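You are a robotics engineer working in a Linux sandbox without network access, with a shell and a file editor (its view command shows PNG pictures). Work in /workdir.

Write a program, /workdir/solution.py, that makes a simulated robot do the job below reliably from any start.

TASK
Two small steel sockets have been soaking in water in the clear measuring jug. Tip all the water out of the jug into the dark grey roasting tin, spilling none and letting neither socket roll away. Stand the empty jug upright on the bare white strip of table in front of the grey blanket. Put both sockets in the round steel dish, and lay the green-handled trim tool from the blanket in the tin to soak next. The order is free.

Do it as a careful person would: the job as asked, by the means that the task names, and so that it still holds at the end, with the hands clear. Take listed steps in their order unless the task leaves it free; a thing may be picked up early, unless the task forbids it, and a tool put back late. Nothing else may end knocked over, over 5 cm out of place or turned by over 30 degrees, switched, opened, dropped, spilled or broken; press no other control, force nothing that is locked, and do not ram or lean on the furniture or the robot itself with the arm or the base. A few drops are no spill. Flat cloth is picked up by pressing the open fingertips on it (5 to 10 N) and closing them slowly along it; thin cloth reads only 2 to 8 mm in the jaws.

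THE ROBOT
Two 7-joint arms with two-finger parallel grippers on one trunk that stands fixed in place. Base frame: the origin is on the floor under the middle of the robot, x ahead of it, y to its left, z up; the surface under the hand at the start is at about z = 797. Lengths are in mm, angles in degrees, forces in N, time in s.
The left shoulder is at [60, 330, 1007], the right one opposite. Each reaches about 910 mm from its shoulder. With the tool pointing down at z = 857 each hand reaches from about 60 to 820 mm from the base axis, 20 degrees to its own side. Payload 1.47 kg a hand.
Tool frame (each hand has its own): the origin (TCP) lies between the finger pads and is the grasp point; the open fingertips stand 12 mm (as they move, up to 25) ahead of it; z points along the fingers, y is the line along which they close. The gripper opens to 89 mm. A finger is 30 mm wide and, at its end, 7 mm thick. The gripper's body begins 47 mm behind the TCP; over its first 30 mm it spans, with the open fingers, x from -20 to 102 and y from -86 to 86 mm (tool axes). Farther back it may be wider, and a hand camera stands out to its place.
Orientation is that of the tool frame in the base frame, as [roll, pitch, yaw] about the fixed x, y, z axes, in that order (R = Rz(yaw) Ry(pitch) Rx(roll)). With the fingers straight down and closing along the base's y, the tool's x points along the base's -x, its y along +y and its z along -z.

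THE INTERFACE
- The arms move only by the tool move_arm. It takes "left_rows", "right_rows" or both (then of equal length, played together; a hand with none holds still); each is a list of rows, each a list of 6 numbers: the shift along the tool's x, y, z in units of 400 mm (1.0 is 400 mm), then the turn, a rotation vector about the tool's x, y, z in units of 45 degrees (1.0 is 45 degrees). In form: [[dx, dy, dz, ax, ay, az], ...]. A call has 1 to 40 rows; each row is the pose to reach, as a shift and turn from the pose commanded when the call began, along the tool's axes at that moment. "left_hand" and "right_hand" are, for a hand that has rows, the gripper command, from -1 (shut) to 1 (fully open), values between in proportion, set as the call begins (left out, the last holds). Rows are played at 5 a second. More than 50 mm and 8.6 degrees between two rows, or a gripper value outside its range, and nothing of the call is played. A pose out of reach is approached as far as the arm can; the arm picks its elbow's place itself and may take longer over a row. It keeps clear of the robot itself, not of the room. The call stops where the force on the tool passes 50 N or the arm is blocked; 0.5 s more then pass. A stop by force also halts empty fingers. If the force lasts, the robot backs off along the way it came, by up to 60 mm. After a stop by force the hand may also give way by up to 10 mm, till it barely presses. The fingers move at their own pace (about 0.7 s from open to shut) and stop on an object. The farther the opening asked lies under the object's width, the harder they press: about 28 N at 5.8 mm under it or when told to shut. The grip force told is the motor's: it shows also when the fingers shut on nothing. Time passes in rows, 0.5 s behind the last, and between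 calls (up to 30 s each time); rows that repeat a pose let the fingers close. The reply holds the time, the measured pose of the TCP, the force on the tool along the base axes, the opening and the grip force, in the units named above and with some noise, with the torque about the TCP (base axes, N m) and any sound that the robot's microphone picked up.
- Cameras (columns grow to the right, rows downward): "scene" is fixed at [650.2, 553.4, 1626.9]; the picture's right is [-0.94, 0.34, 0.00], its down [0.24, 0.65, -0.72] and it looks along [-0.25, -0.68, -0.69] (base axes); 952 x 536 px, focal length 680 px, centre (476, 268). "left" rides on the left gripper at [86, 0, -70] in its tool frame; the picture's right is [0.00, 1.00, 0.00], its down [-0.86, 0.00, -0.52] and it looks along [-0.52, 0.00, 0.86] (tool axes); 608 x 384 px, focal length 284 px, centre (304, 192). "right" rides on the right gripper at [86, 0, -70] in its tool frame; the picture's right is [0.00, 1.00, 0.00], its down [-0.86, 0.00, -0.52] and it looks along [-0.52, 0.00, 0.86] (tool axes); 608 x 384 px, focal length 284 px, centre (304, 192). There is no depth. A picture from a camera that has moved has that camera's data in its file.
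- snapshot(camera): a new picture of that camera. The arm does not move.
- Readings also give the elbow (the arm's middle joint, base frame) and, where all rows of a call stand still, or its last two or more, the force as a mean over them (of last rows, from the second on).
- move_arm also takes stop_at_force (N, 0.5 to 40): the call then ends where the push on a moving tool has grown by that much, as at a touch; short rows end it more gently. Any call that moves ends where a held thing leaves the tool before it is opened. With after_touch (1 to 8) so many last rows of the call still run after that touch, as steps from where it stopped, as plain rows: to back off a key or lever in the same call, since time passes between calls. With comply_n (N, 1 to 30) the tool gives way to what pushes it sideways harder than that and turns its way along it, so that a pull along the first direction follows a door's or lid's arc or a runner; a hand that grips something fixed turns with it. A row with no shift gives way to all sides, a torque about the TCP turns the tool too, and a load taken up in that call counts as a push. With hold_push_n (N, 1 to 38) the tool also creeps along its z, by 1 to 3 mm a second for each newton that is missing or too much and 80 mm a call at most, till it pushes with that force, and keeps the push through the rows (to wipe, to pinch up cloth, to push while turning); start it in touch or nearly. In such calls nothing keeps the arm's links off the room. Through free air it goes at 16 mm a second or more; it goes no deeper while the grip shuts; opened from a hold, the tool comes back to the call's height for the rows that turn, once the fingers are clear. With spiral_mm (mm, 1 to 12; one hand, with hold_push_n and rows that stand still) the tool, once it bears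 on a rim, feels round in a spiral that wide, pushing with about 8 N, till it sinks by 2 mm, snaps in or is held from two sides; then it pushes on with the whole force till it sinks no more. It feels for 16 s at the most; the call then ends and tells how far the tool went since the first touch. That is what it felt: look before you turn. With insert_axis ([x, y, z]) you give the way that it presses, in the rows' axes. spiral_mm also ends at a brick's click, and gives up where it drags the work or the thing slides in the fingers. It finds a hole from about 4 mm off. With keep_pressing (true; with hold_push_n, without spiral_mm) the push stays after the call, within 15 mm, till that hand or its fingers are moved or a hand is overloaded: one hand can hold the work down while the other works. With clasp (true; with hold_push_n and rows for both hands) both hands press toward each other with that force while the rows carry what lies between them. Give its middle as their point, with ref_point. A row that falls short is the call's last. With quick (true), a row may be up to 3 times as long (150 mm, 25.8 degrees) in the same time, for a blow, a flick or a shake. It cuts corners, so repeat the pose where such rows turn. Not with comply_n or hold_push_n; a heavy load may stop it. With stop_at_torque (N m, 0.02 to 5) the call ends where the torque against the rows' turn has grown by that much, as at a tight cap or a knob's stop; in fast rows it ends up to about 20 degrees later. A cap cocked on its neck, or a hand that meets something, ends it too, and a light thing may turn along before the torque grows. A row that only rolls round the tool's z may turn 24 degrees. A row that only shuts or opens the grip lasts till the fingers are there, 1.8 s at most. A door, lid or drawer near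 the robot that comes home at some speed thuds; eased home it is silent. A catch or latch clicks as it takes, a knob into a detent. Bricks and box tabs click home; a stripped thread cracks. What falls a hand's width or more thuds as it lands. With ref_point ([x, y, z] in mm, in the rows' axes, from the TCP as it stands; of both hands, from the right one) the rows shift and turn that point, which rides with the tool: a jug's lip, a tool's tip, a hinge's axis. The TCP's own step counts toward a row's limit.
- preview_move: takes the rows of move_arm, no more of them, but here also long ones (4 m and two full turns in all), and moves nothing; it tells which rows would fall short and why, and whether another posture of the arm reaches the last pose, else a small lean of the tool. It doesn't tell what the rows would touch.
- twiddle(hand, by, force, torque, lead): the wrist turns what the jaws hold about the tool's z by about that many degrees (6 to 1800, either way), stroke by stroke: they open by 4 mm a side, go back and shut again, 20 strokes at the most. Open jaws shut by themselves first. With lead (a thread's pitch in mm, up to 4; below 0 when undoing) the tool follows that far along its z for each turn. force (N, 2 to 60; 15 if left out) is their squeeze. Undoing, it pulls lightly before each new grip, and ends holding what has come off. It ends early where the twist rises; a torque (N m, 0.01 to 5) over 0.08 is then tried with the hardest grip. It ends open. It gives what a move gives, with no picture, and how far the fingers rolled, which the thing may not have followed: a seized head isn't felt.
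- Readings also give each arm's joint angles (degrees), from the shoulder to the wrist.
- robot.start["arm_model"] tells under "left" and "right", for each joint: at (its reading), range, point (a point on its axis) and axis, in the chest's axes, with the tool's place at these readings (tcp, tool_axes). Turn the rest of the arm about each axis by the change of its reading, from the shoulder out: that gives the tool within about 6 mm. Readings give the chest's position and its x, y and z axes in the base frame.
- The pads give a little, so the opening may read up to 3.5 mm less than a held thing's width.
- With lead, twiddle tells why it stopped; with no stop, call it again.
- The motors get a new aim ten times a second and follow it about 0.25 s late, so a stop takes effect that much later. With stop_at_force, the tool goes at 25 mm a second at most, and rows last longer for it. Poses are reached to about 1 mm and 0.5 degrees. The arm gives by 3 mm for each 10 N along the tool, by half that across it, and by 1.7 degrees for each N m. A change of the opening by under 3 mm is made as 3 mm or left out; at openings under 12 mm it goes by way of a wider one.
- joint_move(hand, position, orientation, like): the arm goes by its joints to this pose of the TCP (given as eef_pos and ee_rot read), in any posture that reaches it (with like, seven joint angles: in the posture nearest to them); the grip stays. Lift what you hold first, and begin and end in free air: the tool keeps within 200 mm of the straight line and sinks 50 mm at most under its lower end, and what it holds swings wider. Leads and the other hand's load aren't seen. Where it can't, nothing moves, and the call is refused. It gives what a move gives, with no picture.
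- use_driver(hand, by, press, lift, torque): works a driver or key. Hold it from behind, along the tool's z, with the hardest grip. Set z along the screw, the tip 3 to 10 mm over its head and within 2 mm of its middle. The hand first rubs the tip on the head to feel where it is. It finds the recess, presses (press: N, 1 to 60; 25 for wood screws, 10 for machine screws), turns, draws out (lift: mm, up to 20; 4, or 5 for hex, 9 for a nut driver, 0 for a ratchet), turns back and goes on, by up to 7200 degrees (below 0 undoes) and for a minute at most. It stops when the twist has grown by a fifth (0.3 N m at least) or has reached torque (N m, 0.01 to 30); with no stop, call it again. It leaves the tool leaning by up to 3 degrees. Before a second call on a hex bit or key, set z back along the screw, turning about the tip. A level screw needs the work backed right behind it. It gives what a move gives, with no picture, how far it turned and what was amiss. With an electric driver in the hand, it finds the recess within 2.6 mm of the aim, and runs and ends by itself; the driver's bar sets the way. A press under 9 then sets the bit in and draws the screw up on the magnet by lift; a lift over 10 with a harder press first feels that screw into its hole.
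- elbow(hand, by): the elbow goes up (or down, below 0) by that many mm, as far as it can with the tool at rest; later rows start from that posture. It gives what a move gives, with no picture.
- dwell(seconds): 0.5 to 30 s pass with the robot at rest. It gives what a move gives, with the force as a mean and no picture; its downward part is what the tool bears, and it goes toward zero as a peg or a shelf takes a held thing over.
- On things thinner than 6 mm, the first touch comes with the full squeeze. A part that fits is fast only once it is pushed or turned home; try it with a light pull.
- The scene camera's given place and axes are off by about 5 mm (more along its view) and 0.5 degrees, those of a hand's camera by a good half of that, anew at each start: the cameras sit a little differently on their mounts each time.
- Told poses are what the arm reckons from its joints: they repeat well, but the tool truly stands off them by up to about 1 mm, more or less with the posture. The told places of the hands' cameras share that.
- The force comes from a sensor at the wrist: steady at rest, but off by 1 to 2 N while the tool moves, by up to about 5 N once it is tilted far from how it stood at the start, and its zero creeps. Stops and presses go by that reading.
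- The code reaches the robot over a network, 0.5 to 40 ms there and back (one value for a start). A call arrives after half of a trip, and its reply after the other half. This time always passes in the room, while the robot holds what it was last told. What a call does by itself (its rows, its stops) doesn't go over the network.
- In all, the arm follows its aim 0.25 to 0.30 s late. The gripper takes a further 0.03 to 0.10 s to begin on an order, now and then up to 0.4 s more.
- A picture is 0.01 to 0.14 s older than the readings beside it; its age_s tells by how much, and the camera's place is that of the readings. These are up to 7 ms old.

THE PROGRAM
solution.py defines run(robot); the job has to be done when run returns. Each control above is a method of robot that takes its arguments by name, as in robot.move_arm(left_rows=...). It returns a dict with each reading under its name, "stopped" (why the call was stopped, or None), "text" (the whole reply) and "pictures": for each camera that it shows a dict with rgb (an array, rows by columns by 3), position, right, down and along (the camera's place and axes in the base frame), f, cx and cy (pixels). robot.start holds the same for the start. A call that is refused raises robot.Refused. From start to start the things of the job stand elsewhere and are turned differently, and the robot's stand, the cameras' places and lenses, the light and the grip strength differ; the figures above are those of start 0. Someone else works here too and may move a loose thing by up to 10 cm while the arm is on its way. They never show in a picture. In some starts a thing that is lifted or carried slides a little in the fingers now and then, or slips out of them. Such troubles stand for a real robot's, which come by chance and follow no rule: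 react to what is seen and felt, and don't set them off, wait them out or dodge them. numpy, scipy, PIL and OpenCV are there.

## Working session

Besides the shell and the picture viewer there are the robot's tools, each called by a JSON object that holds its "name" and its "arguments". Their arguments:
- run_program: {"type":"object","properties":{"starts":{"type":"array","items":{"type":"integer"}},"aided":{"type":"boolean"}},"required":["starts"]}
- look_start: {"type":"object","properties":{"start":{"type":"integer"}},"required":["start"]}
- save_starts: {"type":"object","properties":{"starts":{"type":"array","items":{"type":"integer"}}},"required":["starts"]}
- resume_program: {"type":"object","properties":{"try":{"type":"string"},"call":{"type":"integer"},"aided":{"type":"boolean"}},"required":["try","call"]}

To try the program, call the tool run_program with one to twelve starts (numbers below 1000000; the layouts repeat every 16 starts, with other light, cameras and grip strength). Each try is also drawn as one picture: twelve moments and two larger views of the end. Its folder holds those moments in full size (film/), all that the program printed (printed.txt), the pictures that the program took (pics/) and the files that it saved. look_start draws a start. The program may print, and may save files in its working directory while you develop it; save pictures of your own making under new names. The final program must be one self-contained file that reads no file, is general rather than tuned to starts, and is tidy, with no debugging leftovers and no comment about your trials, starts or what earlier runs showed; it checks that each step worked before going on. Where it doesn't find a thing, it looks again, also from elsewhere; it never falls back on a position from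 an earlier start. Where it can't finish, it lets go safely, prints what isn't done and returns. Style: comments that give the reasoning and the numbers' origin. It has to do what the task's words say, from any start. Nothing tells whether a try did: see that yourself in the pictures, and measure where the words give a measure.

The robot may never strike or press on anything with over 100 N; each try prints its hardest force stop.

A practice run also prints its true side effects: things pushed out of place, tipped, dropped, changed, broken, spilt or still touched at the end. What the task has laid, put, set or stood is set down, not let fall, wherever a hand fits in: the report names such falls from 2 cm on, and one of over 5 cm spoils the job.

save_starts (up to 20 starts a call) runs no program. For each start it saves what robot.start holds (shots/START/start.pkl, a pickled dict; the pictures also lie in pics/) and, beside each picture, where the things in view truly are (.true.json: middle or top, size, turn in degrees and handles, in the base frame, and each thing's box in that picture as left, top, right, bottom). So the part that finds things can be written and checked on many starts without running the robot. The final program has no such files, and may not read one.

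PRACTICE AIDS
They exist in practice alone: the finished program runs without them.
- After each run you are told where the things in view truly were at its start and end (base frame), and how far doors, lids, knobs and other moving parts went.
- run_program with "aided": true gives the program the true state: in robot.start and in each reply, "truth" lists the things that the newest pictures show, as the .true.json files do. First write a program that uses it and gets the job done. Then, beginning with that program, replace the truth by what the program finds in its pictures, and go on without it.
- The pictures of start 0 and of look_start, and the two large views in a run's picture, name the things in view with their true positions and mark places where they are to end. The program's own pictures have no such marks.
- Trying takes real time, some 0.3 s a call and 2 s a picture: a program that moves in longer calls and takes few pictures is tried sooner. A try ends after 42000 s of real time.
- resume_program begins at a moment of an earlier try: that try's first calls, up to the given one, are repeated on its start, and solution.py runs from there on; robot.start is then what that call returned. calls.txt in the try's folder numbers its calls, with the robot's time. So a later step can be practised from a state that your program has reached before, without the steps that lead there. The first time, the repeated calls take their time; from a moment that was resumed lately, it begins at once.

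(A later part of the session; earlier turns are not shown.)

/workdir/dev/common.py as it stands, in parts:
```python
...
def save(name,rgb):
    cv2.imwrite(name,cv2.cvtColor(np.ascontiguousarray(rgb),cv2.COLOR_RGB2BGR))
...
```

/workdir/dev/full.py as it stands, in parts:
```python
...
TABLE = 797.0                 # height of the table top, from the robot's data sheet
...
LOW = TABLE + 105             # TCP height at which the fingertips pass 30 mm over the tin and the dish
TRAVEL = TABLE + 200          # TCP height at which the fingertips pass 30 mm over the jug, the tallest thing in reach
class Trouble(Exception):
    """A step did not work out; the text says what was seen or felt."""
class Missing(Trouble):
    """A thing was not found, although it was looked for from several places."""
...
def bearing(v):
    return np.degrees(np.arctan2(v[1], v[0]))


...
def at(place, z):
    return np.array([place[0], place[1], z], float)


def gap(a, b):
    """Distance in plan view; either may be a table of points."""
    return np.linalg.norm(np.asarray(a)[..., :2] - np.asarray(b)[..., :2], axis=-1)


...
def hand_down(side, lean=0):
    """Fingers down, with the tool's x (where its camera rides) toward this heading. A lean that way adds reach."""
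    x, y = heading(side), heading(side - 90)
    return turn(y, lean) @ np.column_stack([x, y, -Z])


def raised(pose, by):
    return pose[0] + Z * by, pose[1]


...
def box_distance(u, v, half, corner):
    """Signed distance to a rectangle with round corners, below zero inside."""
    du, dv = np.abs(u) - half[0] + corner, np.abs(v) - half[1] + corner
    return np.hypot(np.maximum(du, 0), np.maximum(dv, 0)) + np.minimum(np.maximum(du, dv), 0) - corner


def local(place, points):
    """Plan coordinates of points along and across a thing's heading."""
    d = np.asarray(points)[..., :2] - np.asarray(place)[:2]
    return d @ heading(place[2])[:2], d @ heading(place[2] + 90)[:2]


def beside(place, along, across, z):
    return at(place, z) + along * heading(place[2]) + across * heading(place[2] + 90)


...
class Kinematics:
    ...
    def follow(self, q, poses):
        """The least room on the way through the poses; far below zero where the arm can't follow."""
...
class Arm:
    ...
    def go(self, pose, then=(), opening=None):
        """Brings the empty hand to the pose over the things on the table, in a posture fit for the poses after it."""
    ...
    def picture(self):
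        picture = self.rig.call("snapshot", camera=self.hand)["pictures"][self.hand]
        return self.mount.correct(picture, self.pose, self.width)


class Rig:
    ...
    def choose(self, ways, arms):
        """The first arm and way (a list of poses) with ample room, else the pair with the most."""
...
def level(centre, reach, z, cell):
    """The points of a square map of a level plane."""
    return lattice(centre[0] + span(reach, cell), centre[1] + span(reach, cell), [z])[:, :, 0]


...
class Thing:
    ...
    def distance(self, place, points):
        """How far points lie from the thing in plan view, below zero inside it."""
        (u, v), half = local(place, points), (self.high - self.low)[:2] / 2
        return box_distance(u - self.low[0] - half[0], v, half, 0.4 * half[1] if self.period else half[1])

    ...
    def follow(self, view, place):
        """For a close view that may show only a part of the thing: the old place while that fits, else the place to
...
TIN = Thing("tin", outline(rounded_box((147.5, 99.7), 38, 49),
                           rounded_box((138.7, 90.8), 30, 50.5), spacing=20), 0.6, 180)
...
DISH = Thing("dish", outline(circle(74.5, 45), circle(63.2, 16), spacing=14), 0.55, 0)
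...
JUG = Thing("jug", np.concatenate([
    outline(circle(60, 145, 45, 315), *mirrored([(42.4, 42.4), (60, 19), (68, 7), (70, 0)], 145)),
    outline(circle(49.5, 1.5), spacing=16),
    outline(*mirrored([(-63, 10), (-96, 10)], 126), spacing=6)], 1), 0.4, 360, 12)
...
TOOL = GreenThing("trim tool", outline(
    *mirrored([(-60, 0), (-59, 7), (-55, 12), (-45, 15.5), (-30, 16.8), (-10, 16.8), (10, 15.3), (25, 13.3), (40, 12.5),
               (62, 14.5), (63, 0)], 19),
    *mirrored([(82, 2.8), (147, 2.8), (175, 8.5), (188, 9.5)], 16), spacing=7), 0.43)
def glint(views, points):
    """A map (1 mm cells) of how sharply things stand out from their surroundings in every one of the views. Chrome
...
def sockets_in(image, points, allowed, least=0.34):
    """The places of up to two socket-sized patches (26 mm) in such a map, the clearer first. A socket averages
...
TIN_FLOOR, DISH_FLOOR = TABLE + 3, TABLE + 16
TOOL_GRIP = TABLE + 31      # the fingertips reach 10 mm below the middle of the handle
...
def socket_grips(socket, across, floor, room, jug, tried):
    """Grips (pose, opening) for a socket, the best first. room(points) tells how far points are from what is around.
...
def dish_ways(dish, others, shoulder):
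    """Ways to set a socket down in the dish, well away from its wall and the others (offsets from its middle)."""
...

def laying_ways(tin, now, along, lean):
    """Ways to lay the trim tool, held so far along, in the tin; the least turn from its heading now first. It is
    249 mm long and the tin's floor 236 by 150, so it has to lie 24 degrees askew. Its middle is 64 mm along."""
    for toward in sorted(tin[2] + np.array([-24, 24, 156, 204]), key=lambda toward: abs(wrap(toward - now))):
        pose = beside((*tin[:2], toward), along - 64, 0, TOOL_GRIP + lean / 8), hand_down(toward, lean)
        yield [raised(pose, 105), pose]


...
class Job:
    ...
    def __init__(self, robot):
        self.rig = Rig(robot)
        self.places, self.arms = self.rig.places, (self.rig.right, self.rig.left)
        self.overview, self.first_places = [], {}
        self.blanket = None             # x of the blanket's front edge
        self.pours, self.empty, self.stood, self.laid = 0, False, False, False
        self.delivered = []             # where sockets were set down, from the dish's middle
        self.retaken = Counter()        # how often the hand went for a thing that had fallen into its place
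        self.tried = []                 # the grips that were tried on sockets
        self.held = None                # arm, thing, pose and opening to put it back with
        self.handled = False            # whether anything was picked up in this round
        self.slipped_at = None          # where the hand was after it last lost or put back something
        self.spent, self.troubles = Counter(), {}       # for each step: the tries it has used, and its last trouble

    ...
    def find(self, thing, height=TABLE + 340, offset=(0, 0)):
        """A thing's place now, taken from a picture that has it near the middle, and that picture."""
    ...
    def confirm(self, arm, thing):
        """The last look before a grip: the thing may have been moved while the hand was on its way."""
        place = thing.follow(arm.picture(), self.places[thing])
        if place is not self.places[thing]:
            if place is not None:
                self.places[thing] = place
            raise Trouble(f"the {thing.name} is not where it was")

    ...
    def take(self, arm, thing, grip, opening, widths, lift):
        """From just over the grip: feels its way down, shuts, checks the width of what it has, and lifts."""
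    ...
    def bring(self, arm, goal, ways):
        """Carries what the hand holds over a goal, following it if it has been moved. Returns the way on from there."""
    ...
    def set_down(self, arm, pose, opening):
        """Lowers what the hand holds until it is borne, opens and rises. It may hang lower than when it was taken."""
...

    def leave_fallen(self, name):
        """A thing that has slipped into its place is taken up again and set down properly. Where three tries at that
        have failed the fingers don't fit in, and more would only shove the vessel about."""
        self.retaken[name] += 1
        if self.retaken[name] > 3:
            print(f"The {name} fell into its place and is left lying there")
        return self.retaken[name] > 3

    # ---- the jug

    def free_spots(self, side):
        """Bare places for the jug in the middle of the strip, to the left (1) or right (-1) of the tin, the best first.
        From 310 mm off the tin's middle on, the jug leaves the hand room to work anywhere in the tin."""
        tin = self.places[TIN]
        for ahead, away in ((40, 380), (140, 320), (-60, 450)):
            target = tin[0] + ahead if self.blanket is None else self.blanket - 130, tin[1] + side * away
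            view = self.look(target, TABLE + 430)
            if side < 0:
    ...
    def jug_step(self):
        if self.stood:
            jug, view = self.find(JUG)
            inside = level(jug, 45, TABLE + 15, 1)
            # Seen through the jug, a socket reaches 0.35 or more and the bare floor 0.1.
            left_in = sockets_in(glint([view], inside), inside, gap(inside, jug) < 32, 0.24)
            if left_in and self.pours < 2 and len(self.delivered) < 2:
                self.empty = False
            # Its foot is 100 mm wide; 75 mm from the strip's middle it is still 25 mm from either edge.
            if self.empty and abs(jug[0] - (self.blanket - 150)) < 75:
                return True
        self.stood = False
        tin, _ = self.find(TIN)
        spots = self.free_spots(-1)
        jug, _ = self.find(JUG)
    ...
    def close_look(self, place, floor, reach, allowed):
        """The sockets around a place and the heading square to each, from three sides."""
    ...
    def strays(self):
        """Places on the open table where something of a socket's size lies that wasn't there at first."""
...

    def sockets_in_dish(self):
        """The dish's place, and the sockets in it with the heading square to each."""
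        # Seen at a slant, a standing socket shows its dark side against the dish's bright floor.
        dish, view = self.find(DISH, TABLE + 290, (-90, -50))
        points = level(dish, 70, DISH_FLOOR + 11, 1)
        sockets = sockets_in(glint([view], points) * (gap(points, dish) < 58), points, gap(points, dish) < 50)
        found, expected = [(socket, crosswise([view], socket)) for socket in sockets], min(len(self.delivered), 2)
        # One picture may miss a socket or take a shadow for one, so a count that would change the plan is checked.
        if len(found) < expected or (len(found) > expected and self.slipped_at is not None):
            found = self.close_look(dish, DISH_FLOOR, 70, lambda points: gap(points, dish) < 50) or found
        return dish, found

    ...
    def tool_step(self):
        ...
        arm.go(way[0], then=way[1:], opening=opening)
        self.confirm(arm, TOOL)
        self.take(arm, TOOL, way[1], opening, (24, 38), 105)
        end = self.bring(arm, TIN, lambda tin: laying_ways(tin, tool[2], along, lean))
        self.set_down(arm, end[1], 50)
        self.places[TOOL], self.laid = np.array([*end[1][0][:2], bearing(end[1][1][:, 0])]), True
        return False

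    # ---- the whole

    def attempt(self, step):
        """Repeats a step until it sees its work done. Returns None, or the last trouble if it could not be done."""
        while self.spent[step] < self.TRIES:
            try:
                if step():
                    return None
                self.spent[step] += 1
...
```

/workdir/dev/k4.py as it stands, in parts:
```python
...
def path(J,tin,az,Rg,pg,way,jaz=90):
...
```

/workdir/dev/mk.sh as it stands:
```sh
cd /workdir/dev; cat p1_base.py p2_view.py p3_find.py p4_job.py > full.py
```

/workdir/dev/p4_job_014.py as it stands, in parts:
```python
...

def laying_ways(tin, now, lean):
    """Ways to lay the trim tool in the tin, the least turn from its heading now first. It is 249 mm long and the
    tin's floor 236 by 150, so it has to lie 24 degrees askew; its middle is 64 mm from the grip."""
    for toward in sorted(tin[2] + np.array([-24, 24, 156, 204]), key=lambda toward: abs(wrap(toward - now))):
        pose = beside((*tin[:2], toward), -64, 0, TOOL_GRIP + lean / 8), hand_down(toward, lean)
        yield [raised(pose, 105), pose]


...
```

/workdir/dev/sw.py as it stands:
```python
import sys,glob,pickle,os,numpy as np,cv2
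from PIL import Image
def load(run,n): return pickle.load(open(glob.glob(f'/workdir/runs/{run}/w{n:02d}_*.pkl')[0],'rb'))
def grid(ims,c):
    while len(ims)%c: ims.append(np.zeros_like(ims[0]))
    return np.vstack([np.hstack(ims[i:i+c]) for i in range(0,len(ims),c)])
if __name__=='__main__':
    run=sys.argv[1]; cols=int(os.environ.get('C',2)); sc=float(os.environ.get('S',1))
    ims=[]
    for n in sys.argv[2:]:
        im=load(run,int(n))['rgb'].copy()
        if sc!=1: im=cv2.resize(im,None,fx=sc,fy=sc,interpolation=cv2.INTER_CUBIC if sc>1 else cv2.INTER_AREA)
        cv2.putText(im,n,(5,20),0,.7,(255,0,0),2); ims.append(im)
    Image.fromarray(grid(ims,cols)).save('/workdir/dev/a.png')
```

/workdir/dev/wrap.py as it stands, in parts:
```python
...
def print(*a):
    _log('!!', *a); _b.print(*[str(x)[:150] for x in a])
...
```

{"name": "run_program", "arguments": {"starts": [209,211,214,215,216,217]}}

```text
start 209: the program ran to its end; ended at 168 s after 79 calls; force stops 0; side effects: trim tool was dropped, not set down; trim clip tool was let fall 8 cm into its place; picture: runs/016_start209/film.png
truly, at the start (base frame, mm): measuring jug middle [400.0, 155.0, 869.0], turned -90.0 degrees; roasting tin middle [352.0, -292.0, 822.0], turned -81.0 degrees; bare table strip top [325.0, -250.0, 797.0], turned -90.0 degrees; 17 mm socket middle [420.0, 150.0, 815.0], turned -90.0 degrees; steel parts dish middle [590.0, -20.0, 821.0], turned -90.0 degrees; trim clip tool middle [636.0, -202.0, 813.0], turned -90.0 degrees
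truly, at the end (base frame, mm): measuring jug middle [331.0, -678.0, 869.0], turned -84.0 degrees; roasting tin middle [350.0, -292.0, 822.0], turned -81.0 degrees; bare table strip top [325.0, -250.0, 797.0], turned -90.0 degrees; 17 mm socket middle [350.0, -681.0, 815.0], turned -85.0 degrees; steel parts dish middle [590.0, -20.0, 821.0], turned -90.0 degrees; trim clip tool middle [301.0, -296.0, 816.0], turned -88.0 degrees; sponge middle [560.0, 430.0, 813.0]; near left captive bolt middle [592.0, -477.0, 847.0], slid to -0.0 (shut 0.0, open 10.0); port gasket middle [631.0, -538.0, 869.0], turned -90.0 degrees
truly, parts that move: lockout tail cap turns from 0 (shut) to 90 (open) degrees: 0 at the start, 0 to 0 on the way, 0 at the end; near left captive bolt slides from 0 (shut) to 10 (open) mm: -0 at the start, -0 to -0 on the way, -0 at the end; flashlight button slides from 0 (shut) to 2 (open) mm: -0 at the start, -0 to -0 on the way, -0 at the end; pliers handle turns from 0 (shut) to 22 (open) degrees: -0 at the start, -0 to -0 on the way, -0 at the end; near second captive bolt slides from 0 (shut) to 10 (open) mm: -0 at the start, -0 to -0 on the way, -0 at the end; near third captive bolt slides from 0 (shut) to 10 (open) mm: -0 at the start, -0 to -0 on the way, -0 at the end; swivel drive turns from -10 (shut) to 115 (open) degrees: 0 at the start, 0 to 0 on the way, 0 at the end; far left captive bolt slides from 0 (shut) to 10 (open) mm: -0 at the start, -0 to -0 on the way, -0 at the end
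None
At 108 s: forced drop
At 125 s: the fingers met something too early
At 143 s: the fingers met something too early
At 160 s: the fingers met something too early
The trim tool fell into its place and is left lying there
None

start 211: the program ran to its end; ended at 162 s after 78 calls; force stops 0; side effects: trim tool was dropped, not set down; trim clip tool was let fall 9 cm into its place; picture: runs/016_start211/film.png
truly, at the start (base frame, mm): measuring jug middle [500.0, 205.0, 869.0], turned -90.0 degrees; roasting tin middle [393.0, -92.0, 822.0], turned 97.0 degrees; bare table strip top [425.0, -200.0, 797.0], turned -90.0 degrees; 17 mm socket middle [520.0, 200.0, 815.0], turned -90.0 degrees; steel parts dish middle [690.0, 30.0, 821.0], turned -90.0 degrees; trim clip tool middle [736.0, -152.0, 813.0], turned -90.0 degrees
truly, at the end (base frame, mm): measuring jug middle [425.0, -476.0, 869.0], turned -90.0 degrees; roasting tin middle [388.0, -94.0, 822.0], turned 97.0 degrees; bare table strip top [425.0, -200.0, 797.0], turned -90.0 degrees; 17 mm socket middle [445.0, -482.0, 815.0], turned -90.0 degrees; steel parts dish middle [690.0, 30.0, 821.0], turned -90.0 degrees; trim clip tool middle [344.0, -94.0, 817.0], turned -61.0 degrees
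truly, parts that move: lockout tail cap turns from 0 (shut) to 90 (open) degrees: 0 at the start, 0 to 0 on the way, 0 at the end; pliers handle turns from 0 (shut) to 22 (open) degrees: -0 at the start, -0 to -0 on the way, -0 at the end; near left captive bolt slides from 0 (shut) to 10 (open) mm: -0 at the start, -0 to -0 on the way, -0 at the end; swivel drive turns from -10 (shut) to 115 (open) degrees: 0 at the start, 0 to 0 on the way, 0 at the end; flashlight button slides from 0 (shut) to 2 (open) mm: -0 at the start, -0 to -0 on the way, -0 at the end
None
At 104 s: forced drop
At 120 s: the fingers met something too early
At 137 s: the fingers met something too early
At 154 s: the fingers met something too early
The trim tool fell into its place and is left lying there
None

start 214: the program ran to its end; ended at 187 s after 87 calls; force stops 0; side effects: trim tool was dropped, not set down; trim clip tool was let fall 9 cm into its place; picture: runs/016_start214/film.png
truly, at the start (base frame, mm): measuring jug middle [450.0, 155.0, 869.0], turned -90.0 degrees; roasting tin middle [314.0, -365.0, 822.0], turned -89.0 degrees; bare table strip top [375.0, -250.0, 797.0], turned -90.0 degrees; 17 mm socket middle [470.0, 150.0, 815.0], turned -90.0 degrees; steel parts dish middle [640.0, -20.0, 821.0], turned -90.0 degrees; trim clip tool middle [686.0, -202.0, 813.0], turned -90.0 degrees
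truly, at the end (base frame, mm): measuring jug middle [375.0, -748.0, 869.0], turned -89.0 degrees; roasting tin middle [313.0, -365.0, 822.0], turned -89.0 degrees; bare table strip top [375.0, -250.0, 797.0], turned -90.0 degrees; 17 mm socket middle [395.0, -753.0, 815.0], turned -89.0 degrees; steel parts dish middle [640.0, -20.0, 821.0], turned -90.0 degrees; trim clip tool middle [277.0, -359.0, 816.0], turned -106.0 degrees; sponge middle [610.0, 430.0, 813.0]
truly, parts that move: lockout tail cap turns from 0 (shut) to 90 (open) degrees: 0 at the start, 0 to 0 on the way, 0 at the end; near left captive bolt slides from 0 (shut) to 10 (open) mm: -0 at the start, -0 to -0 on the way, -0 at the end; swivel drive turns from -10 (shut) to 115 (open) degrees: 0 at the start, 0 to 0 on the way, 0 at the end; pliers handle turns from 0 (shut) to 22 (open) degrees: -0 at the start, -0 to -0 on the way, -0 at the end; flashlight button slides from 0 (shut) to 2 (open) mm: -0 at the start, -0 to -0 on the way, -0 at the end; swivel block turns from -40 (shut) to 40 (open) degrees: -0 at the start, -0 to -0 on the way, -0 at the end
None
At 113 s: forced drop
At 137 s: the fingers met something too early
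At 155 s: the fingers met something too early
At 174 s: the fingers met something too early
At 180 s: joint_move was refused: it found no way there; nothing moved
The trim tool fell into its place and is left lying there
None

start 215: the program ran to its end; ended at 139 s after 63 calls; force stops 0; side effects: trim tool was dropped, not set down; trim clip tool was let fall 7 cm into its place; picture: runs/016_start215/film.png
truly, at the start (base frame, mm): measuring jug middle [500.0, 205.0, 869.0], turned -90.0 degrees; roasting tin middle [404.0, -127.0, 822.0], turned -64.0 degrees; bare table strip top [425.0, -200.0, 797.0], turned -90.0 degrees; 17 mm socket middle [520.0, 200.0, 815.0], turned -90.0 degrees; steel parts dish middle [690.0, 30.0, 821.0], turned -90.0 degrees; trim clip tool middle [736.0, -152.0, 813.0], turned -90.0 degrees
truly, at the end (base frame, mm): measuring jug middle [427.0, -513.0, 869.0], turned -89.0 degrees; roasting tin middle [404.0, -127.0, 822.0], turned -64.0 degrees; bare table strip top [425.0, -200.0, 797.0], turned -90.0 degrees; 17 mm socket middle [447.0, -518.0, 815.0], turned -89.0 degrees; steel parts dish middle [690.0, 30.0, 821.0], turned -90.0 degrees; trim clip tool middle [404.0, -128.0, 814.0], turned -29.0 degrees; flashlight middle [756.0, -98.0, 817.0], turned -58.0 degrees
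truly, parts that move: lockout tail cap turns from 0 (shut) to 90 (open) degrees: 0 at the start, 0 to 0 on the way, 0 at the end; pliers handle turns from 0 (shut) to 22 (open) degrees: -0 at the start, -0 to -0 on the way, -0 at the end; near left captive bolt slides from 0 (shut) to 10 (open) mm: -0 at the start, -0 to -0 on the way, -0 at the end; flashlight button slides from 0 (shut) to 2 (open) mm: -0 at the start, -0 to -0 on the way, -0 at the end
None
At 101 s: forced drop
None

start 216: the program ran to its end; ended at 168 s after 78 calls; force stops 0; side effects: trim tool was dropped, not set down; trim clip tool was let fall 8 cm into its place; picture: runs/016_start216/film.png
truly, at the start (base frame, mm): measuring jug middle [500.0, 205.0, 869.0], turned -90.0 degrees; roasting tin middle [375.0, -297.0, 822.0], turned 84.0 degrees; bare table strip top [425.0, -200.0, 797.0], turned -90.0 degrees; 17 mm socket middle [520.0, 200.0, 815.0], turned -90.0 degrees; steel parts dish middle [690.0, 30.0, 821.0], turned -90.0 degrees; trim clip tool middle [736.0, -152.0, 813.0], turned -90.0 degrees
truly, at the end (base frame, mm): measuring jug middle [429.0, -681.0, 869.0], turned -91.0 degrees; roasting tin middle [372.0, -297.0, 822.0], turned 84.0 degrees; bare table strip top [425.0, -200.0, 797.0], turned -90.0 degrees; 17 mm socket middle [449.0, -687.0, 815.0], turned -91.0 degrees; steel parts dish middle [690.0, 30.0, 821.0], turned -90.0 degrees; trim clip tool middle [322.0, -290.0, 816.0], turned -104.0 degrees
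truly, parts that move: lockout tail cap turns from 0 (shut) to 90 (open) degrees: 0 at the start, 0 to 0 on the way, 0 at the end; pliers handle turns from 0 (shut) to 22 (open) degrees: -0 at the start, -0 to -0 on the way, -0 at the end; near left captive bolt slides from 0 (shut) to 10 (open) mm: -0 at the start, -0 to -0 on the way, -0 at the end; swivel drive turns from -10 (shut) to 115 (open) degrees: 0 at the start, 0 to 0 on the way, 0 at the end; far left captive bolt slides from 0 (shut) to 10 (open) mm: -0 at the start, -0 to -0 on the way, -0 at the end; flashlight button slides from 0 (shut) to 2 (open) mm: -0 at the start, -0 to -0 on the way, -0 at the end
None
At 110 s: forced drop
At 126 s: the fingers met something too early
At 143 s: the fingers met something too early
At 160 s: the fingers met something too early
The trim tool fell into its place and is left lying there
None

start 217: the program ran to its end; ended at 159 s after 74 calls; force stops 0; side effects: none; picture: runs/016_start217/film.png
truly, at the start (base frame, mm): measuring jug middle [450.0, 205.0, 869.0], turned -90.0 degrees; roasting tin middle [344.0, -82.0, 822.0], turned -96.0 degrees; bare table strip top [375.0, -200.0, 797.0], turned -90.0 degrees; 17 mm socket middle [470.0, 200.0, 815.0], turned -90.0 degrees; steel parts dish middle [634.0, 60.0, 821.0], turned 174.0 degrees; trim clip tool middle [686.0, -152.0, 813.0], turned -90.0 degrees
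truly, at the end (base frame, mm): measuring jug middle [374.0, -465.0, 869.0], turned -90.0 degrees; roasting tin middle [344.0, -82.0, 822.0], turned -96.0 degrees; bare table strip top [375.0, -200.0, 797.0], turned -90.0 degrees; 17 mm socket middle [394.0, -471.0, 815.0], turned -90.0 degrees; steel parts dish middle [634.0, 60.0, 821.0], turned 174.0 degrees; trim clip tool middle [343.0, -82.0, 814.0], turned -61.0 degrees; sponge middle [610.0, 480.0, 813.0]
truly, parts that move: lockout tail cap turns from 0 (shut) to 90 (open) degrees: 0 at the start, 0 to 0 on the way, 0 at the end; near left captive bolt slides from 0 (shut) to 10 (open) mm: -0 at the start, -0 to -0 on the way, -0 at the end; pliers handle turns from 0 (shut) to 22 (open) degrees: -0 at the start, -0 to -0 on the way, -0 at the end; swivel drive turns from -10 (shut) to 115 (open) degrees: 0 at the start, 0 to 0 on the way, 0 at the end; far left captive bolt slides from 0 (shut) to 10 (open) mm: -0 at the start, -0 to -0 on the way, -0 at the end; flashlight button slides from 0 (shut) to 2 (open) mm: -0 at the start, -0 to -0 on the way, -0 at the end
None
At 105 s: forced drop
At 123 s: stopped in row 6 (right hand): the held thing left the tool; the commanded pose is now the measured one
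None
```

```bash
cd /workdir; for s in 215 217 209; do echo == $s; sed -n '/forced drop/,$p' runs/016_start$s/log.txt | cut -c1-135 | grep -v "find-tool\|w 8[89]\|let_go" | head -42; done; python - <<'EOF'
import sys; sys.path.insert(0,'dev')
from sw import *
ims=[]
for s in (209,211,214,215,216,217):
    fs=sorted(glob.glob(f'runs/016_start{s}/w*find-tool_step.pkl'))
    im=pickle.load(open(fs[3],'rb'))['rgb'].copy(); cv2.putText(im,f'{s} {fs[3][18:22]}',(5,20),0,.7,(255,0,0),2); ims.append(im)
Image.fromarray(grid(ims,3)).save('dev/a.png')
EOF
```

```text
== 215
[101s cpu21] !! At 101 s: forced drop
[101s cpu21] > tool_step
[106s cpu22]    fit tin 130 [ 402.8 -126.2  116.2] 0.88
[108s cpu22]    fit trim tool 25 [ 439.6 -178.7  102.5] 0.63
[113s cpu22]    move_arm right [ 434.4 -154.6  888.5] w 44.5 F [0.1 0.  0.1] 
[113s cpu22] pic 14 confirm-tool_step right tcp [ 434.4 -154.6  888.5]
[113s cpu22]    fit trim tool 5 [ 441.2 -183.7  102.8] 0.61
[113s cpu22]    fit trim tool 25 [ 441.1 -183.7  102.8] 0.60
[113s cpu22] > take
[118s cpu22]    move_arm right [ 434.2 -154.7  827.7] w 32.3 F [-0.3 -0.3  0.8] 
[121s cpu22] > bring
[122s cpu22] pic 15 bring-_br right tcp [ 404.8 -165.2  932.7]
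[122s cpu22]    fit tin 5 [ 402.8 -125.6  116.2] 0.72
[122s cpu22]    fit tin 120 [ 402.8 -125.6  116.2] 0.72
[122s cpu22] > set_down
[128s cpu22]    move_arm right [ 404.9 -165.2  827.8] w 32.3 F [ 0.  -0.1  0.2] stopped in row 19 (right hand): the force on the tool c
[130s cpu22]    move_arm right [ 404.9 -165.1  827.7] w 49.6 F [-0.3 -0.2  0. ] 
[132s cpu22] > tool_step
[137s cpu23]    fit tin 130 [ 402.5 -126.2  116.2] 0.88
[139s cpu23]    fit trim tool 25 [ 405.6 -190.4   92.2] 0.62
[139s cpu23] !! None
== 217
[105s cpu21] !! At 105 s: forced drop
[105s cpu21] > tool_step
[109s cpu22]    fit tin 130 [343.1 -81.2  84.1] 0.86
[111s cpu22]    fit trim tool 25 [ 356.5 -146.    75.6] 0.53
[116s cpu22]    move_arm right [ 362.4 -120.9  888.2] w 44.5 F [ 0.4 -0.1 -0.2] 
[116s cpu22] pic 14 confirm-tool_step right tcp [ 362.4 -120.9  888.2]
[116s cpu22]    fit trim tool 5 [ 356.2 -150.    75.3] 0.55
[116s cpu22]    fit trim tool 25 [ 356.2 -150.2   75.3] 0.55
[116s cpu22] > take
[121s cpu22]    move_arm right [ 363.1 -121.6  827.4] w 32.5 F [ 0.2 -0.2 -0.2] 
[123s cpu22]    move_arm right [ 362.7 -121.9  898.3] w 0.0 F [ 0.4  0.3 -0.1] stopped in row 6 (right hand): the held thing left the t
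[123s cpu22] !! At 123 s: stopped in row 6 (right hand): the held thing left the tool; the commanded pose is now the measured one
[123s cpu22] > tool_step
[128s cpu23]    fit tin 130 [343.1 -81.2  84.1] 0.86
[130s cpu23]    fit trim tool 25 [ 350.4 -141.4   68.8] 0.53
[134s cpu23]    move_arm right [ 358.9 -117.5  887.9] w 43.9 F [ 0.2 -0.1 -0.4] 
[134s cpu23] pic 17 confirm-tool_step right tcp [ 358.9 -117.5  887.9]
[134s cpu23]    fit trim tool 5 [ 350.4 -147.7   69.7] 0.56
[134s cpu23]    fit trim tool 25 [ 350.4 -147.7   69.7] 0.56
[134s cpu23] > take
[140s cpu23]    move_arm right [ 359.1 -118.   828.2] w 32.5 F [ 0.2 -0.7  0.9] 
[142s cpu23] > bring
[143s cpu23] pic 18 bring-_br right tcp [ 323.8 -114.7  932.6]
[143s cpu23]    fit tin 5 [343.4 -83.1  84.1] 0.63
[143s cpu23]    fit tin 120 [343.4 -83.1  84.1] 0.63
[143s cpu23] > set_down
[150s cpu23]    move_arm right [ 324.3 -114.9  828.3] w 32.5 F [ 0.1  0.2 -0.1] stopped in row 19 (right hand): the force on the tool c
[151s cpu23]    move_arm right [ 324.3 -114.9  828.3] w 49.7 F [ 0.1  0.1 -0.1] 
[153s cpu23] > tool_step
[157s cpu24]    fit tin 130 [343.1 -81.2  84.1] 0.87
[159s cpu24]    fit trim tool 25 [ 309.7 -135.5   60. ] 0.52
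[159s cpu24] !! None
== 209
[108s cpu21] !! At 108 s: forced drop
[108s cpu21] > tool_step
[113s cpu22]    fit tin 130 [ 351.6 -292.8   99.1] 0.89
[115s cpu22]    fit trim tool 25 [ 305.1 -363.1   91.6] 0.50
[120s cpu22]    move_arm right [ 304.3 -337.8  887.9] w 44.5 F [ 0.5 -0.4  0. ] 
[120s cpu22] pic 14 confirm-tool_step right tcp [ 304.3 -337.8  887.9]
[120s cpu22]    fit trim tool 5 [ 302.3 -361.2   92.8] 0.39
[120s cpu22]    fit trim tool 25 [ 305.5 -363.5   94.7] 0.40
[120s cpu22] > take
[122s cpu22]    move_arm right [ 304.3 -337.7  862.7] w 44.5 F [-0.2 -0.3  0.5] stopped in row 10 (right hand): the force on the tool c
[124s cpu22]    move_arm right [ 304.5 -337.7  862.8] w 44.5 F [ 0.2 -0.2  0. ] 
[125s cpu22] !! At 125 s: the fingers met something too early
[125s cpu22] > tool_step
[130s cpu23]    fit tin 130 [ 351.9 -292.5   99.1] 0.89
[132s cpu23]    fit trim tool 25 [ 305.5 -358.2   91.9] 0.48
[137s cpu23]    move_arm right [ 304.5 -333.7  887. ] w 43.7 F [0.1 0.  0.2] 
[137s cpu23] pic 17 confirm-tool_step right tcp [ 304.5 -333.7  887. ]
[137s cpu23]    fit trim tool 5 [ 305.8 -367.5   94.7] 0.40
[137s cpu23]    fit trim tool 25 [ 305.7 -367.6   94.4] 0.40
[137s cpu23] > take
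[140s cpu23]    move_arm right [ 305.  -333.7  853.5] w 43.7 F [1.  0.4 0. ] stopped in row 12 (right hand): the force on the tool chan
[141s cpu23]    move_arm right [ 305.1 -333.7  853.5] w 43.7 F [0.5 0.  0.1] 
[143s cpu23] !! At 143 s: the fingers met something too early
[143s cpu23] > tool_step
[148s cpu24]    fit tin 130 [ 350.3 -293.1   98.8] 0.89
[150s cpu24]    fit trim tool 25 [ 303.6 -362.    91.6] 0.49
[155s cpu24]    move_arm right [ 302.2 -336.9  887.9] w 44.5 F [ 0.1 -0.2 -0.1] 
[155s cpu24] pic 20 confirm-tool_step right tcp [ 302.2 -336.9  887.9]
[155s cpu24]    fit trim tool 5 [ 297.1 -360.1   88.1] 0.42
[155s cpu24]    fit trim tool 25 [ 297.2 -360.2   88.1] 0.42
[155s cpu24] > take
[158s cpu24]    move_arm right [ 303.1 -336.9  862.7] w 44.5 F [-0.4  0.2  0.2] stopped in row 10 (right hand): the force on the tool c
[159s cpu24]    move_arm right [ 303.1 -336.9  862.7] w 44.5 F [-0.5  0.1 -0.2] 
[160s cpu24] !! At 160 s: the fingers met something too early
[160s cpu24] > tool_step
[166s cpu25]    fit tin 130 [ 350.3 -293.1   98.8] 0.89
[168s cpu25]    fit trim tool 25 [ 304.  -361.8   91.6] 0.50
[168s cpu25] !! The trim tool fell into its place and is left lying there
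[168s cpu25] !! None
```

View /workdir/dev/a.png

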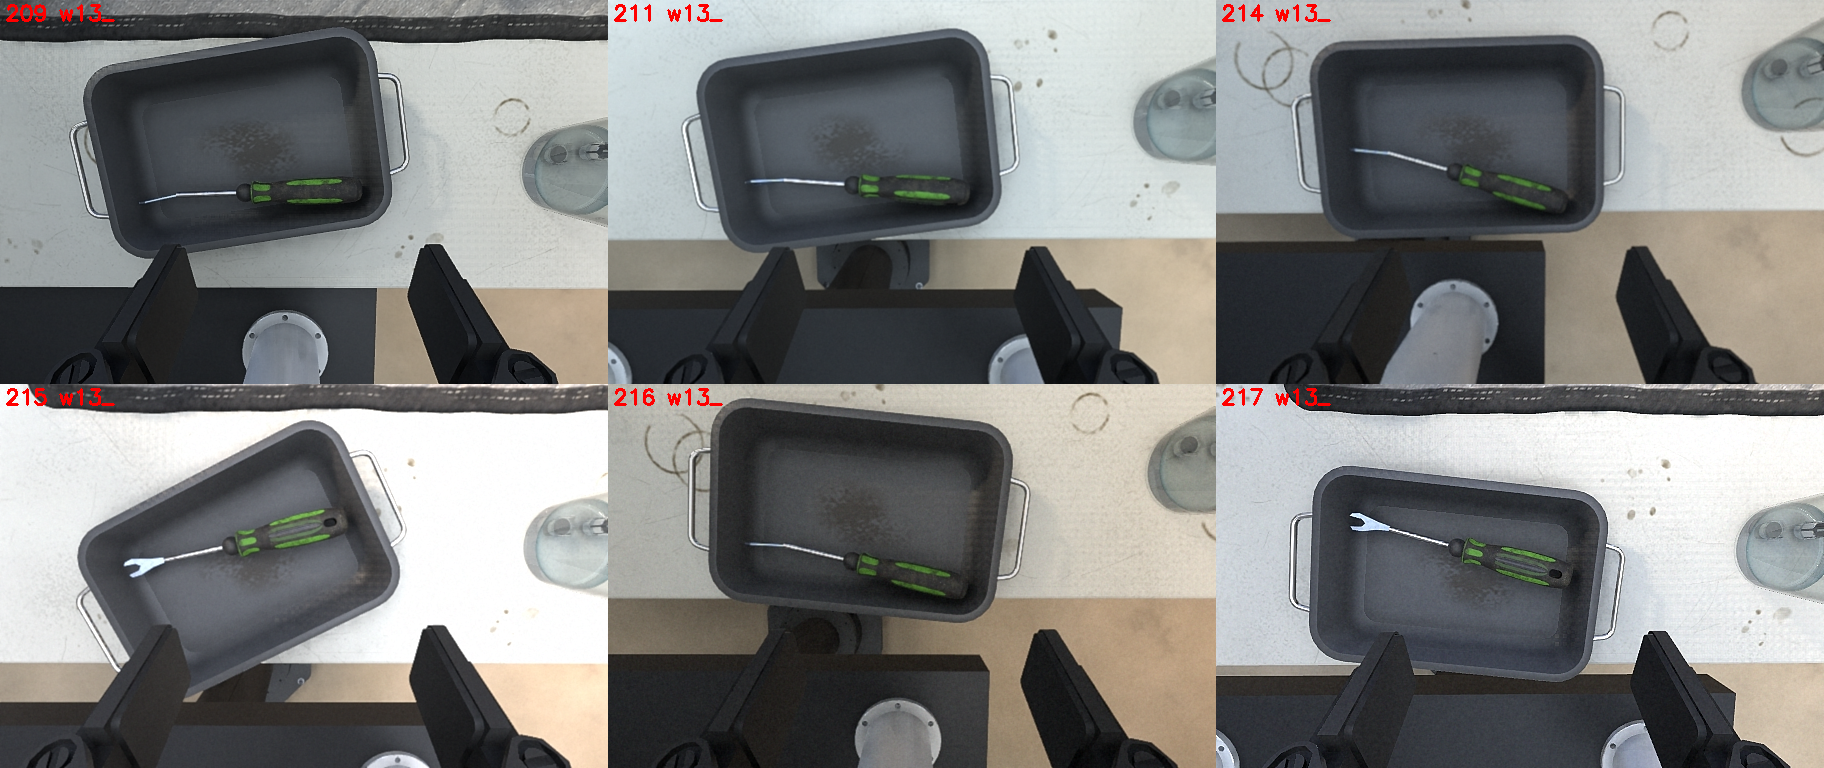

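```bash
cd /workdir; awk '$2>100 && $2<128' runs/016_start217/calls.txt; cat > solution.py <<'EOF'
def run(robot):
    robot.dwell(seconds=3)
    print(robot.start["clock"], robot.start["right_width"])
EOF
awk '$2>146 && $2<158' runs/014_start177/calls.txt
```

```text
41 101.6 s move_arm
42 103.1 s move_arm
43 104.9 s move_arm
44 106.3 s move_arm
45 109.1 s move_arm
46 109.1 s snapshot
47 111.3 s move_arm
48 111.4 s snapshot
49 115.5 s move_arm
50 115.5 s snapshot
51 119.8 s move_arm
52 121.3 s move_arm
53 122.9 s move_arm
54 124.5 s move_arm
55 127.9 s move_arm
56 146.4 s move_arm
57 148.3 s move_arm
58 152.5 s move_arm
59 154.1 s move_arm
60 156.6 s move_arm
61 156.6 s snapshot
62 157.8 s move_arm
```

{"name": "resume_program", "arguments": {"try": "016_start217", "call": 43}}

```text
start 217: the program ran to its end; ended at 108 s after 1 calls; force stops 0; side effects: trim tool was dropped, not set down; trim clip tool was let fall 9 cm into its place; picture: runs/017_start217/film.png
truly, at the start (base frame, mm): measuring jug middle [450.0, 205.0, 869.0], turned -90.0 degrees; roasting tin middle [344.0, -82.0, 822.0], turned -96.0 degrees; bare table strip top [375.0, -200.0, 797.0], turned -90.0 degrees; 17 mm socket middle [470.0, 200.0, 815.0], turned -90.0 degrees; steel parts dish middle [634.0, 60.0, 821.0], turned 174.0 degrees; trim clip tool middle [686.0, -152.0, 813.0], turned -90.0 degrees
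truly, at the end (base frame, mm): measuring jug middle [374.0, -465.0, 869.0], turned -90.0 degrees; roasting tin middle [344.0, -82.0, 822.0], turned -96.0 degrees; bare table strip top [375.0, -200.0, 797.0], turned -90.0 degrees; 17 mm socket middle [394.0, -471.0, 815.0], turned -90.0 degrees; steel parts dish middle [634.0, 60.0, 821.0], turned 174.0 degrees; trim clip tool middle [374.0, -83.0, 814.0], turned -46.0 degrees; flashlight middle [706.0, -98.0, 817.0], turned -58.0 degrees; hose pliers middle [722.0, -298.0, 805.0], turned -90.0 degrees; near left captive bolt middle [642.0, -427.0, 847.0], slid to -0.0 (shut 0.0, open 10.0); pliers handle middle [711.0, -316.0, 805.0], turned to -0.0 degrees (shut 0.0, open 22.0); star-drive screw middle [742.0, -229.0, 806.0], turned -163.0 degrees; 13 mm hex socket middle [757.0, -167.0, 813.0], turned 110.0 degrees; star-drive screw middle [753.0, -212.0, 806.0], turned -152.0 degrees; rusty hex screw middle [749.0, -239.0, 806.0], turned -172.0 degrees; sponge middle [610.0, 480.0, 813.0]; universal joint middle [705.0, -372.0, 807.0], turned 57.0 degrees
truly, parts that move: lockout tail cap turns from 0 (shut) to 90 (open) degrees: 0 at the start, 0 to 0 on the way, 0 at the end; near left captive bolt slides from 0 (shut) to 10 (open) mm: -0 at the start, -0 to -0 on the way, -0 at the end; pliers handle turns from 0 (shut) to 22 (open) degrees: -0 at the start, -0 to -0 on the way, -0 at the end
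104.9 0.0
```

{"name": "resume_program", "arguments": {"try": "016_start217", "call": 53}}

```text
start 217: the program ran to its end; ended at 127 s after 1 calls; force stops 0; side effects: trim tool is still touched; trim tool was dropped, not set down; trim clip tool was let fall 6 cm into its place; picture: runs/018_start217/film.png
truly, at the start (base frame, mm): measuring jug middle [450.0, 205.0, 869.0], turned -90.0 degrees; roasting tin middle [344.0, -82.0, 822.0], turned -96.0 degrees; bare table strip top [375.0, -200.0, 797.0], turned -90.0 degrees; 17 mm socket middle [470.0, 200.0, 815.0], turned -90.0 degrees; steel parts dish middle [634.0, 60.0, 821.0], turned 174.0 degrees; trim clip tool middle [686.0, -152.0, 813.0], turned -90.0 degrees
truly, at the end (base frame, mm): measuring jug middle [374.0, -465.0, 869.0], turned -90.0 degrees; roasting tin middle [344.0, -82.0, 822.0], turned -96.0 degrees; steel parts dish middle [634.0, 60.0, 821.0], turned 174.0 degrees; trim clip tool middle [372.0, -84.0, 920.0], turned -46.0 degrees; flashlight middle [706.0, -98.0, 817.0], turned -58.0 degrees; hose pliers middle [722.0, -298.0, 805.0], turned -90.0 degrees; 13 mm hex socket middle [757.0, -167.0, 813.0], turned 110.0 degrees; star-drive screw middle [742.0, -229.0, 806.0], turned -163.0 degrees; pliers handle middle [711.0, -316.0, 805.0], turned to -0.0 degrees (shut 0.0, open 22.0); near left captive bolt middle [642.0, -427.0, 847.0], slid to -0.0 (shut 0.0, open 10.0); star-drive screw middle [753.0, -212.0, 806.0], turned -152.0 degrees; rusty hex screw middle [749.0, -239.0, 806.0], turned -172.0 degrees; lockout tail cap middle [773.0, -55.0, 813.0], turned to 0.0 degrees (shut 0.0, open 90.0); rusty hex screw middle [756.0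, -248.0, 806.0], turned -171.0 degrees; rusty hex screw middle [754.0, -260.0, 806.0], turned -176.0 degrees; universal joint middle [705.0, -372.0, 807.0], turned 57.0 degrees
truly, parts that move: near left captive bolt slides from 0 (shut) to 10 (open) mm: -0 at the start, -0 to -0 on the way, -0 at the end; pliers handle turns from 0 (shut) to 22 (open) degrees: -0 at the start, -0 to -0 on the way, -0 at the end; lockout tail cap turns from 0 (shut) to 90 (open) degrees: 0 at the start, 0 to 0 on the way, 0 at the end
123.7 32.5
```

```bash
cd /workdir; cp dev/p4_job.py dev/p4_job_repick.py; python - <<'EOF'
p='dev/p4_job.py'; s=open(p).read()
def rep(a,b):
    global s
    assert s.count(a)==1,(s.count(a),a)
    s=s.replace(a,b)
i=s.index("    def sockets_in_dish("); j=s.index("    # ---- the whole")
s=s[:i]+'''    def socket_in_tin(self):
        """A socket's place, the heading square to it, the height of its floor and a function for the room around it."""
        def wall(points):
            return -box_distance(*local(tin, points), (120, 76), 20)

        def room(points):
            return np.min([wall(points)] + [gap(points, other) - 16 for other, _ in found[1:]], 0)

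        tin, _ = self.find(TIN)
        # Once the trim tool lies in the tin, its steel would be taken for sockets.
        found = [] if self.laid else self.close_look(tin, TIN_FLOOR, 160, lambda points: wall(points) > 8)
        return (*found[0], TIN_FLOOR, room) if found else None

    def socket_on_table(self):
        """The same for a socket that has got onto the open table."""
        def room(points):
            return np.min([thing.distance(place, points) for thing, place in self.places.items()], 0)

        for stray in self.strays():
            found = self.close_look(at(stray, 0), TABLE + 2, 50, lambda points: gap(points, stray) < 15)
            if found:
                return *found[0], TABLE + 2, room
        raise Missing("no further socket was found in the tin or on the table")

    def sockets_in_dish(self):
        """The dish's place and the places of the sockets in it."""
        # Seen at a slant, a standing socket shows its dark side against the dish's bright floor.
        dish, view = self.find(DISH, TABLE + 290, (-90, -50))
        points = level(dish, 70, DISH_FLOOR + 11, 1)
        found = sockets_in(glint([view], points) * (gap(points, dish) < 58), points, gap(points, dish) < 50)
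        # One picture may miss a socket or take a shadow for one, so a count that would change the plan is checked.
        if len(found) < min(self.delivered, 2) or (len(found) > self.delivered and self.slipped_at is not None):
            close = self.close_look(dish, DISH_FLOOR, 70, lambda points: gap(points, dish) < 50)
            found = [socket for socket, _ in close] or found
        return dish, found

    def socket_step(self):
        dish, in_dish = self.sockets_in_dish()
        if len(in_dish) == 2 and self.delivered >= 2:
            return True
        found = self.socket_in_tin()
        if found is None and len(in_dish) == 2 and self.slipped_at is not None:
            # It is where it belongs, and close to the wall the fingers would only shove the dish about.
            print("A socket slipped out of the fingers into the dish and is left there")
            self.delivered = 2
            return True
        socket, across, floor, room = found or self.socket_on_table()
        others = [at(other - dish, 0) for other in in_dish]
        grips = socket_grips(socket, across, floor, room, self.places.get(JUG), self.tried)

        def ways(arm):
            for grip, _ in grips:
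                for end in dish_ways(dish, others, arm.kin.shoulder):
                    yield [(at(socket, TRAVEL), grip[1]), grip, (at(socket, LOW + 10), grip[1]), *end]

        arm, way = self.rig.choose(ways, self.arms)
        opening = next(opening for grip, opening in grips if grip is way[1])
        self.tried.append(way[1])
        arm.go(raised(way[1], 60), then=way[1:], opening=opening)
        # The last look before the grip. The socket goes along if the tin is moved, so both are checked.
        view, points = arm.picture(), level(socket, 50, socket[2], 1)
        pushed = TIN.follow(view, self.places[TIN]) if floor == TIN_FLOOR else None
        if (pushed is not None and pushed is not self.places[TIN]
                or not sockets_in(glint([view], points), points, gap(points, socket) < 8)):
            raise Trouble("the socket is not where it was")
        self.take(arm, None, way[1], opening, (17, 39), LOW + 10 - way[1][0][2])
        end = self.bring(arm, DISH, lambda dish: dish_ways(dish, others, arm.kin.shoulder))
        self.set_down(arm, end[1], None)
        self.delivered += 1
        return False

    # ---- the trim tool

    def tool_step(self):
        tin, _ = self.find(TIN)
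        tool, _ = self.find(TOOL)
        ends = np.array([beside(tool, along, 0, 0) for along in (TOOL.low[0], TOOL.high[0])])
        self.laid = TIN.distance(tin, ends).max() < -14         # both ends are inside the rim, which is 9 mm wide
        if self.laid:
            return True

        def ways(_):
            for lean in (0, 15, 30):
                # The lower corner of a leaning fingertip dips, so the hand stays that much higher.
                grip = at(tool, TOOL_GRIP + lean / 8), hand_down(tool[2], lean)
                for end in laying_ways(tin, tool[2], lean):
                    yield [raised(grip, 60), grip, raised(grip, 105), *end]

        arm, way = self.rig.choose(ways, self.arms)
        lean = np.degrees(np.arccos(min(-way[1][1][2, 2], 1)))
        arm.go(way[0], then=way[1:], opening=54)
        self.confirm(arm, TOOL)
        self.take(arm, TOOL, way[1], 54, (26, 38), 105)         # the handle is 34 mm thick
        end = self.bring(arm, TIN, lambda tin: laying_ways(tin, tool[2], lean))
        self.set_down(arm, end[1], 50)
        self.places[TOOL] = np.array([*end[1][0][:2], bearing(end[1][1][:, 0])])
        return False

'''+s[j:]
rep('''        self.delivered = []             # where sockets were set down, from the dish's middle
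        self.retaken = Counter()        # how often the hand went for a thing that had fallen into its place
''','''        self.delivered = 0              # how many sockets have been put in the dish
''')
rep("len(self.delivered) < 2","self.delivered < 2")
rep('''def laying_ways(tin, now, along, lean):
    """Ways to lay the trim tool, held so far along, in the tin; the least turn from its heading now first. It is
    249 mm long and the tin's floor 236 by 150, so it has to lie 24 degrees askew. Its middle is 64 mm along."""''',
'''def laying_ways(tin, now, lean):
    """Ways to lay the trim tool in the tin, the least turn from its heading now first. It is 249 mm long and the
    tin's floor 236 by 150, so it has to lie 24 degrees askew; its middle is 64 mm from the grip."""''')
rep("beside((*tin[:2], toward), along - 64, 0,","beside((*tin[:2], toward), -64, 0,")
i=s.index("    def leave_fallen("); j=s.index("    # ---- the jug\n")
s=s[:i]+s[j:]
open(p,'w').write(s)
EOF
sh dev/mk.sh; awk 'length>120{print FILENAME": "FNR": "$0}' dev/full.py; diff <(sed -n '/^class Job/,$p' dev/p4_job_014.py) <(sed -n '/^class Job/,$p' dev/p4_job.py) | grep -c '^[<>]'
grep -h -A1 "find-tool_step" runs/014_*/log.txt | grep "fit trim" | awk '{print $NF}' | sort | tr '\n' ' '
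```

```text
138
0.50 0.52 0.54 0.54 0.54 0.54 0.54 0.54 0.54 0.54 0.54 0.55 0.55 0.55 0.55 0.55 0.55 0.55 0.56 0.56 0.56 0.56 0.56 0.56 0.56 0.56 0.57 0.57 0.57 0.57 0.57 0.58 0.58 0.58 0.59 
```

```bash
cd /workdir; grep -B8 -A10 "was refused" runs/016_start214/log.txt | cut -c1-150; awk '$2>172' runs/016_start214/calls.txt; grep -c joint_move runs/01[3456]*/log.txt | awk -F: '{s+=$2} END{print s}'; grep -H "refused\|fell short\|no room" runs/01[3456]*/printed.txt | grep -v 177
```

```text
[171s cpu25]    move_arm right [ 266.2 -393.8  837.8] w 44.0 F [0.  0.3 0.3] stopped in row 18 (right hand): the force on the tool changed by as much 
[172s cpu25]    move_arm right [ 265.8 -393.1  838. ] w 44.0 F [0.6 0.  1.2] 
[174s cpu25] !! At 174 s: the fingers met something too early
[174s cpu25] > let_go
[174s cpu25] > tool_step
[179s cpu25]    move_arm right [ 262.9 -363.4 1036.8] w 88.8 F [-0.2 -0.3  0.1] 
[179s cpu25] pic 21 find-tool_step right tcp [ 262.9 -363.4 1036.8]
[179s cpu26]    fit tin 130 [ 310.6 -363.1   91.2] 0.83
[180s cpu26] !! At 180 s: joint_move was refused: it found no way there; nothing moved
[180s cpu26] > let_go
[180s cpu26] > tool_step
[183s cpu26]    joint_move right [ 262.7 -363.4 1046.7] w 88.8 F [-0.6 -0.2  0.2] 
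[184s cpu26]    move_arm right [ 262.1 -362.2 1036.9] w 88.8 F [ 0.  -0.1  0.1] 
[184s cpu26] pic 22 find-tool_step right tcp [ 262.1 -362.2 1036.9]
[184s cpu27]    fit tin 130 [ 310.3 -363.1   91.2] 0.83
[186s cpu27]    move_arm right [ 210.5 -418.1 1037.7] w 88.8 F [-0.5 -0.4  0.1] 
[186s cpu27] pic 23 find-tool_step right tcp [ 210.5 -418.1 1037.7]
[186s cpu27]    fit trim tool 25 [ 257.1 -419.9   73.8] 0.54
[186s cpu27] !! The trim tool fell into its place and is left lying there
76 172.3 s move_arm
77 173.8 s move_arm
78 175.4 s move_arm
79 178.6 s move_arm
80 178.6 s snapshot
81 180.4 s move_arm
82 183.3 s joint_move
83 184.3 s move_arm
84 184.3 s snapshot
85 186.5 s move_arm
86 186.5 s snapshot
108
runs/016_start214/printed.txt:At 180 s: joint_move was refused: it found no way there; nothing moved
```

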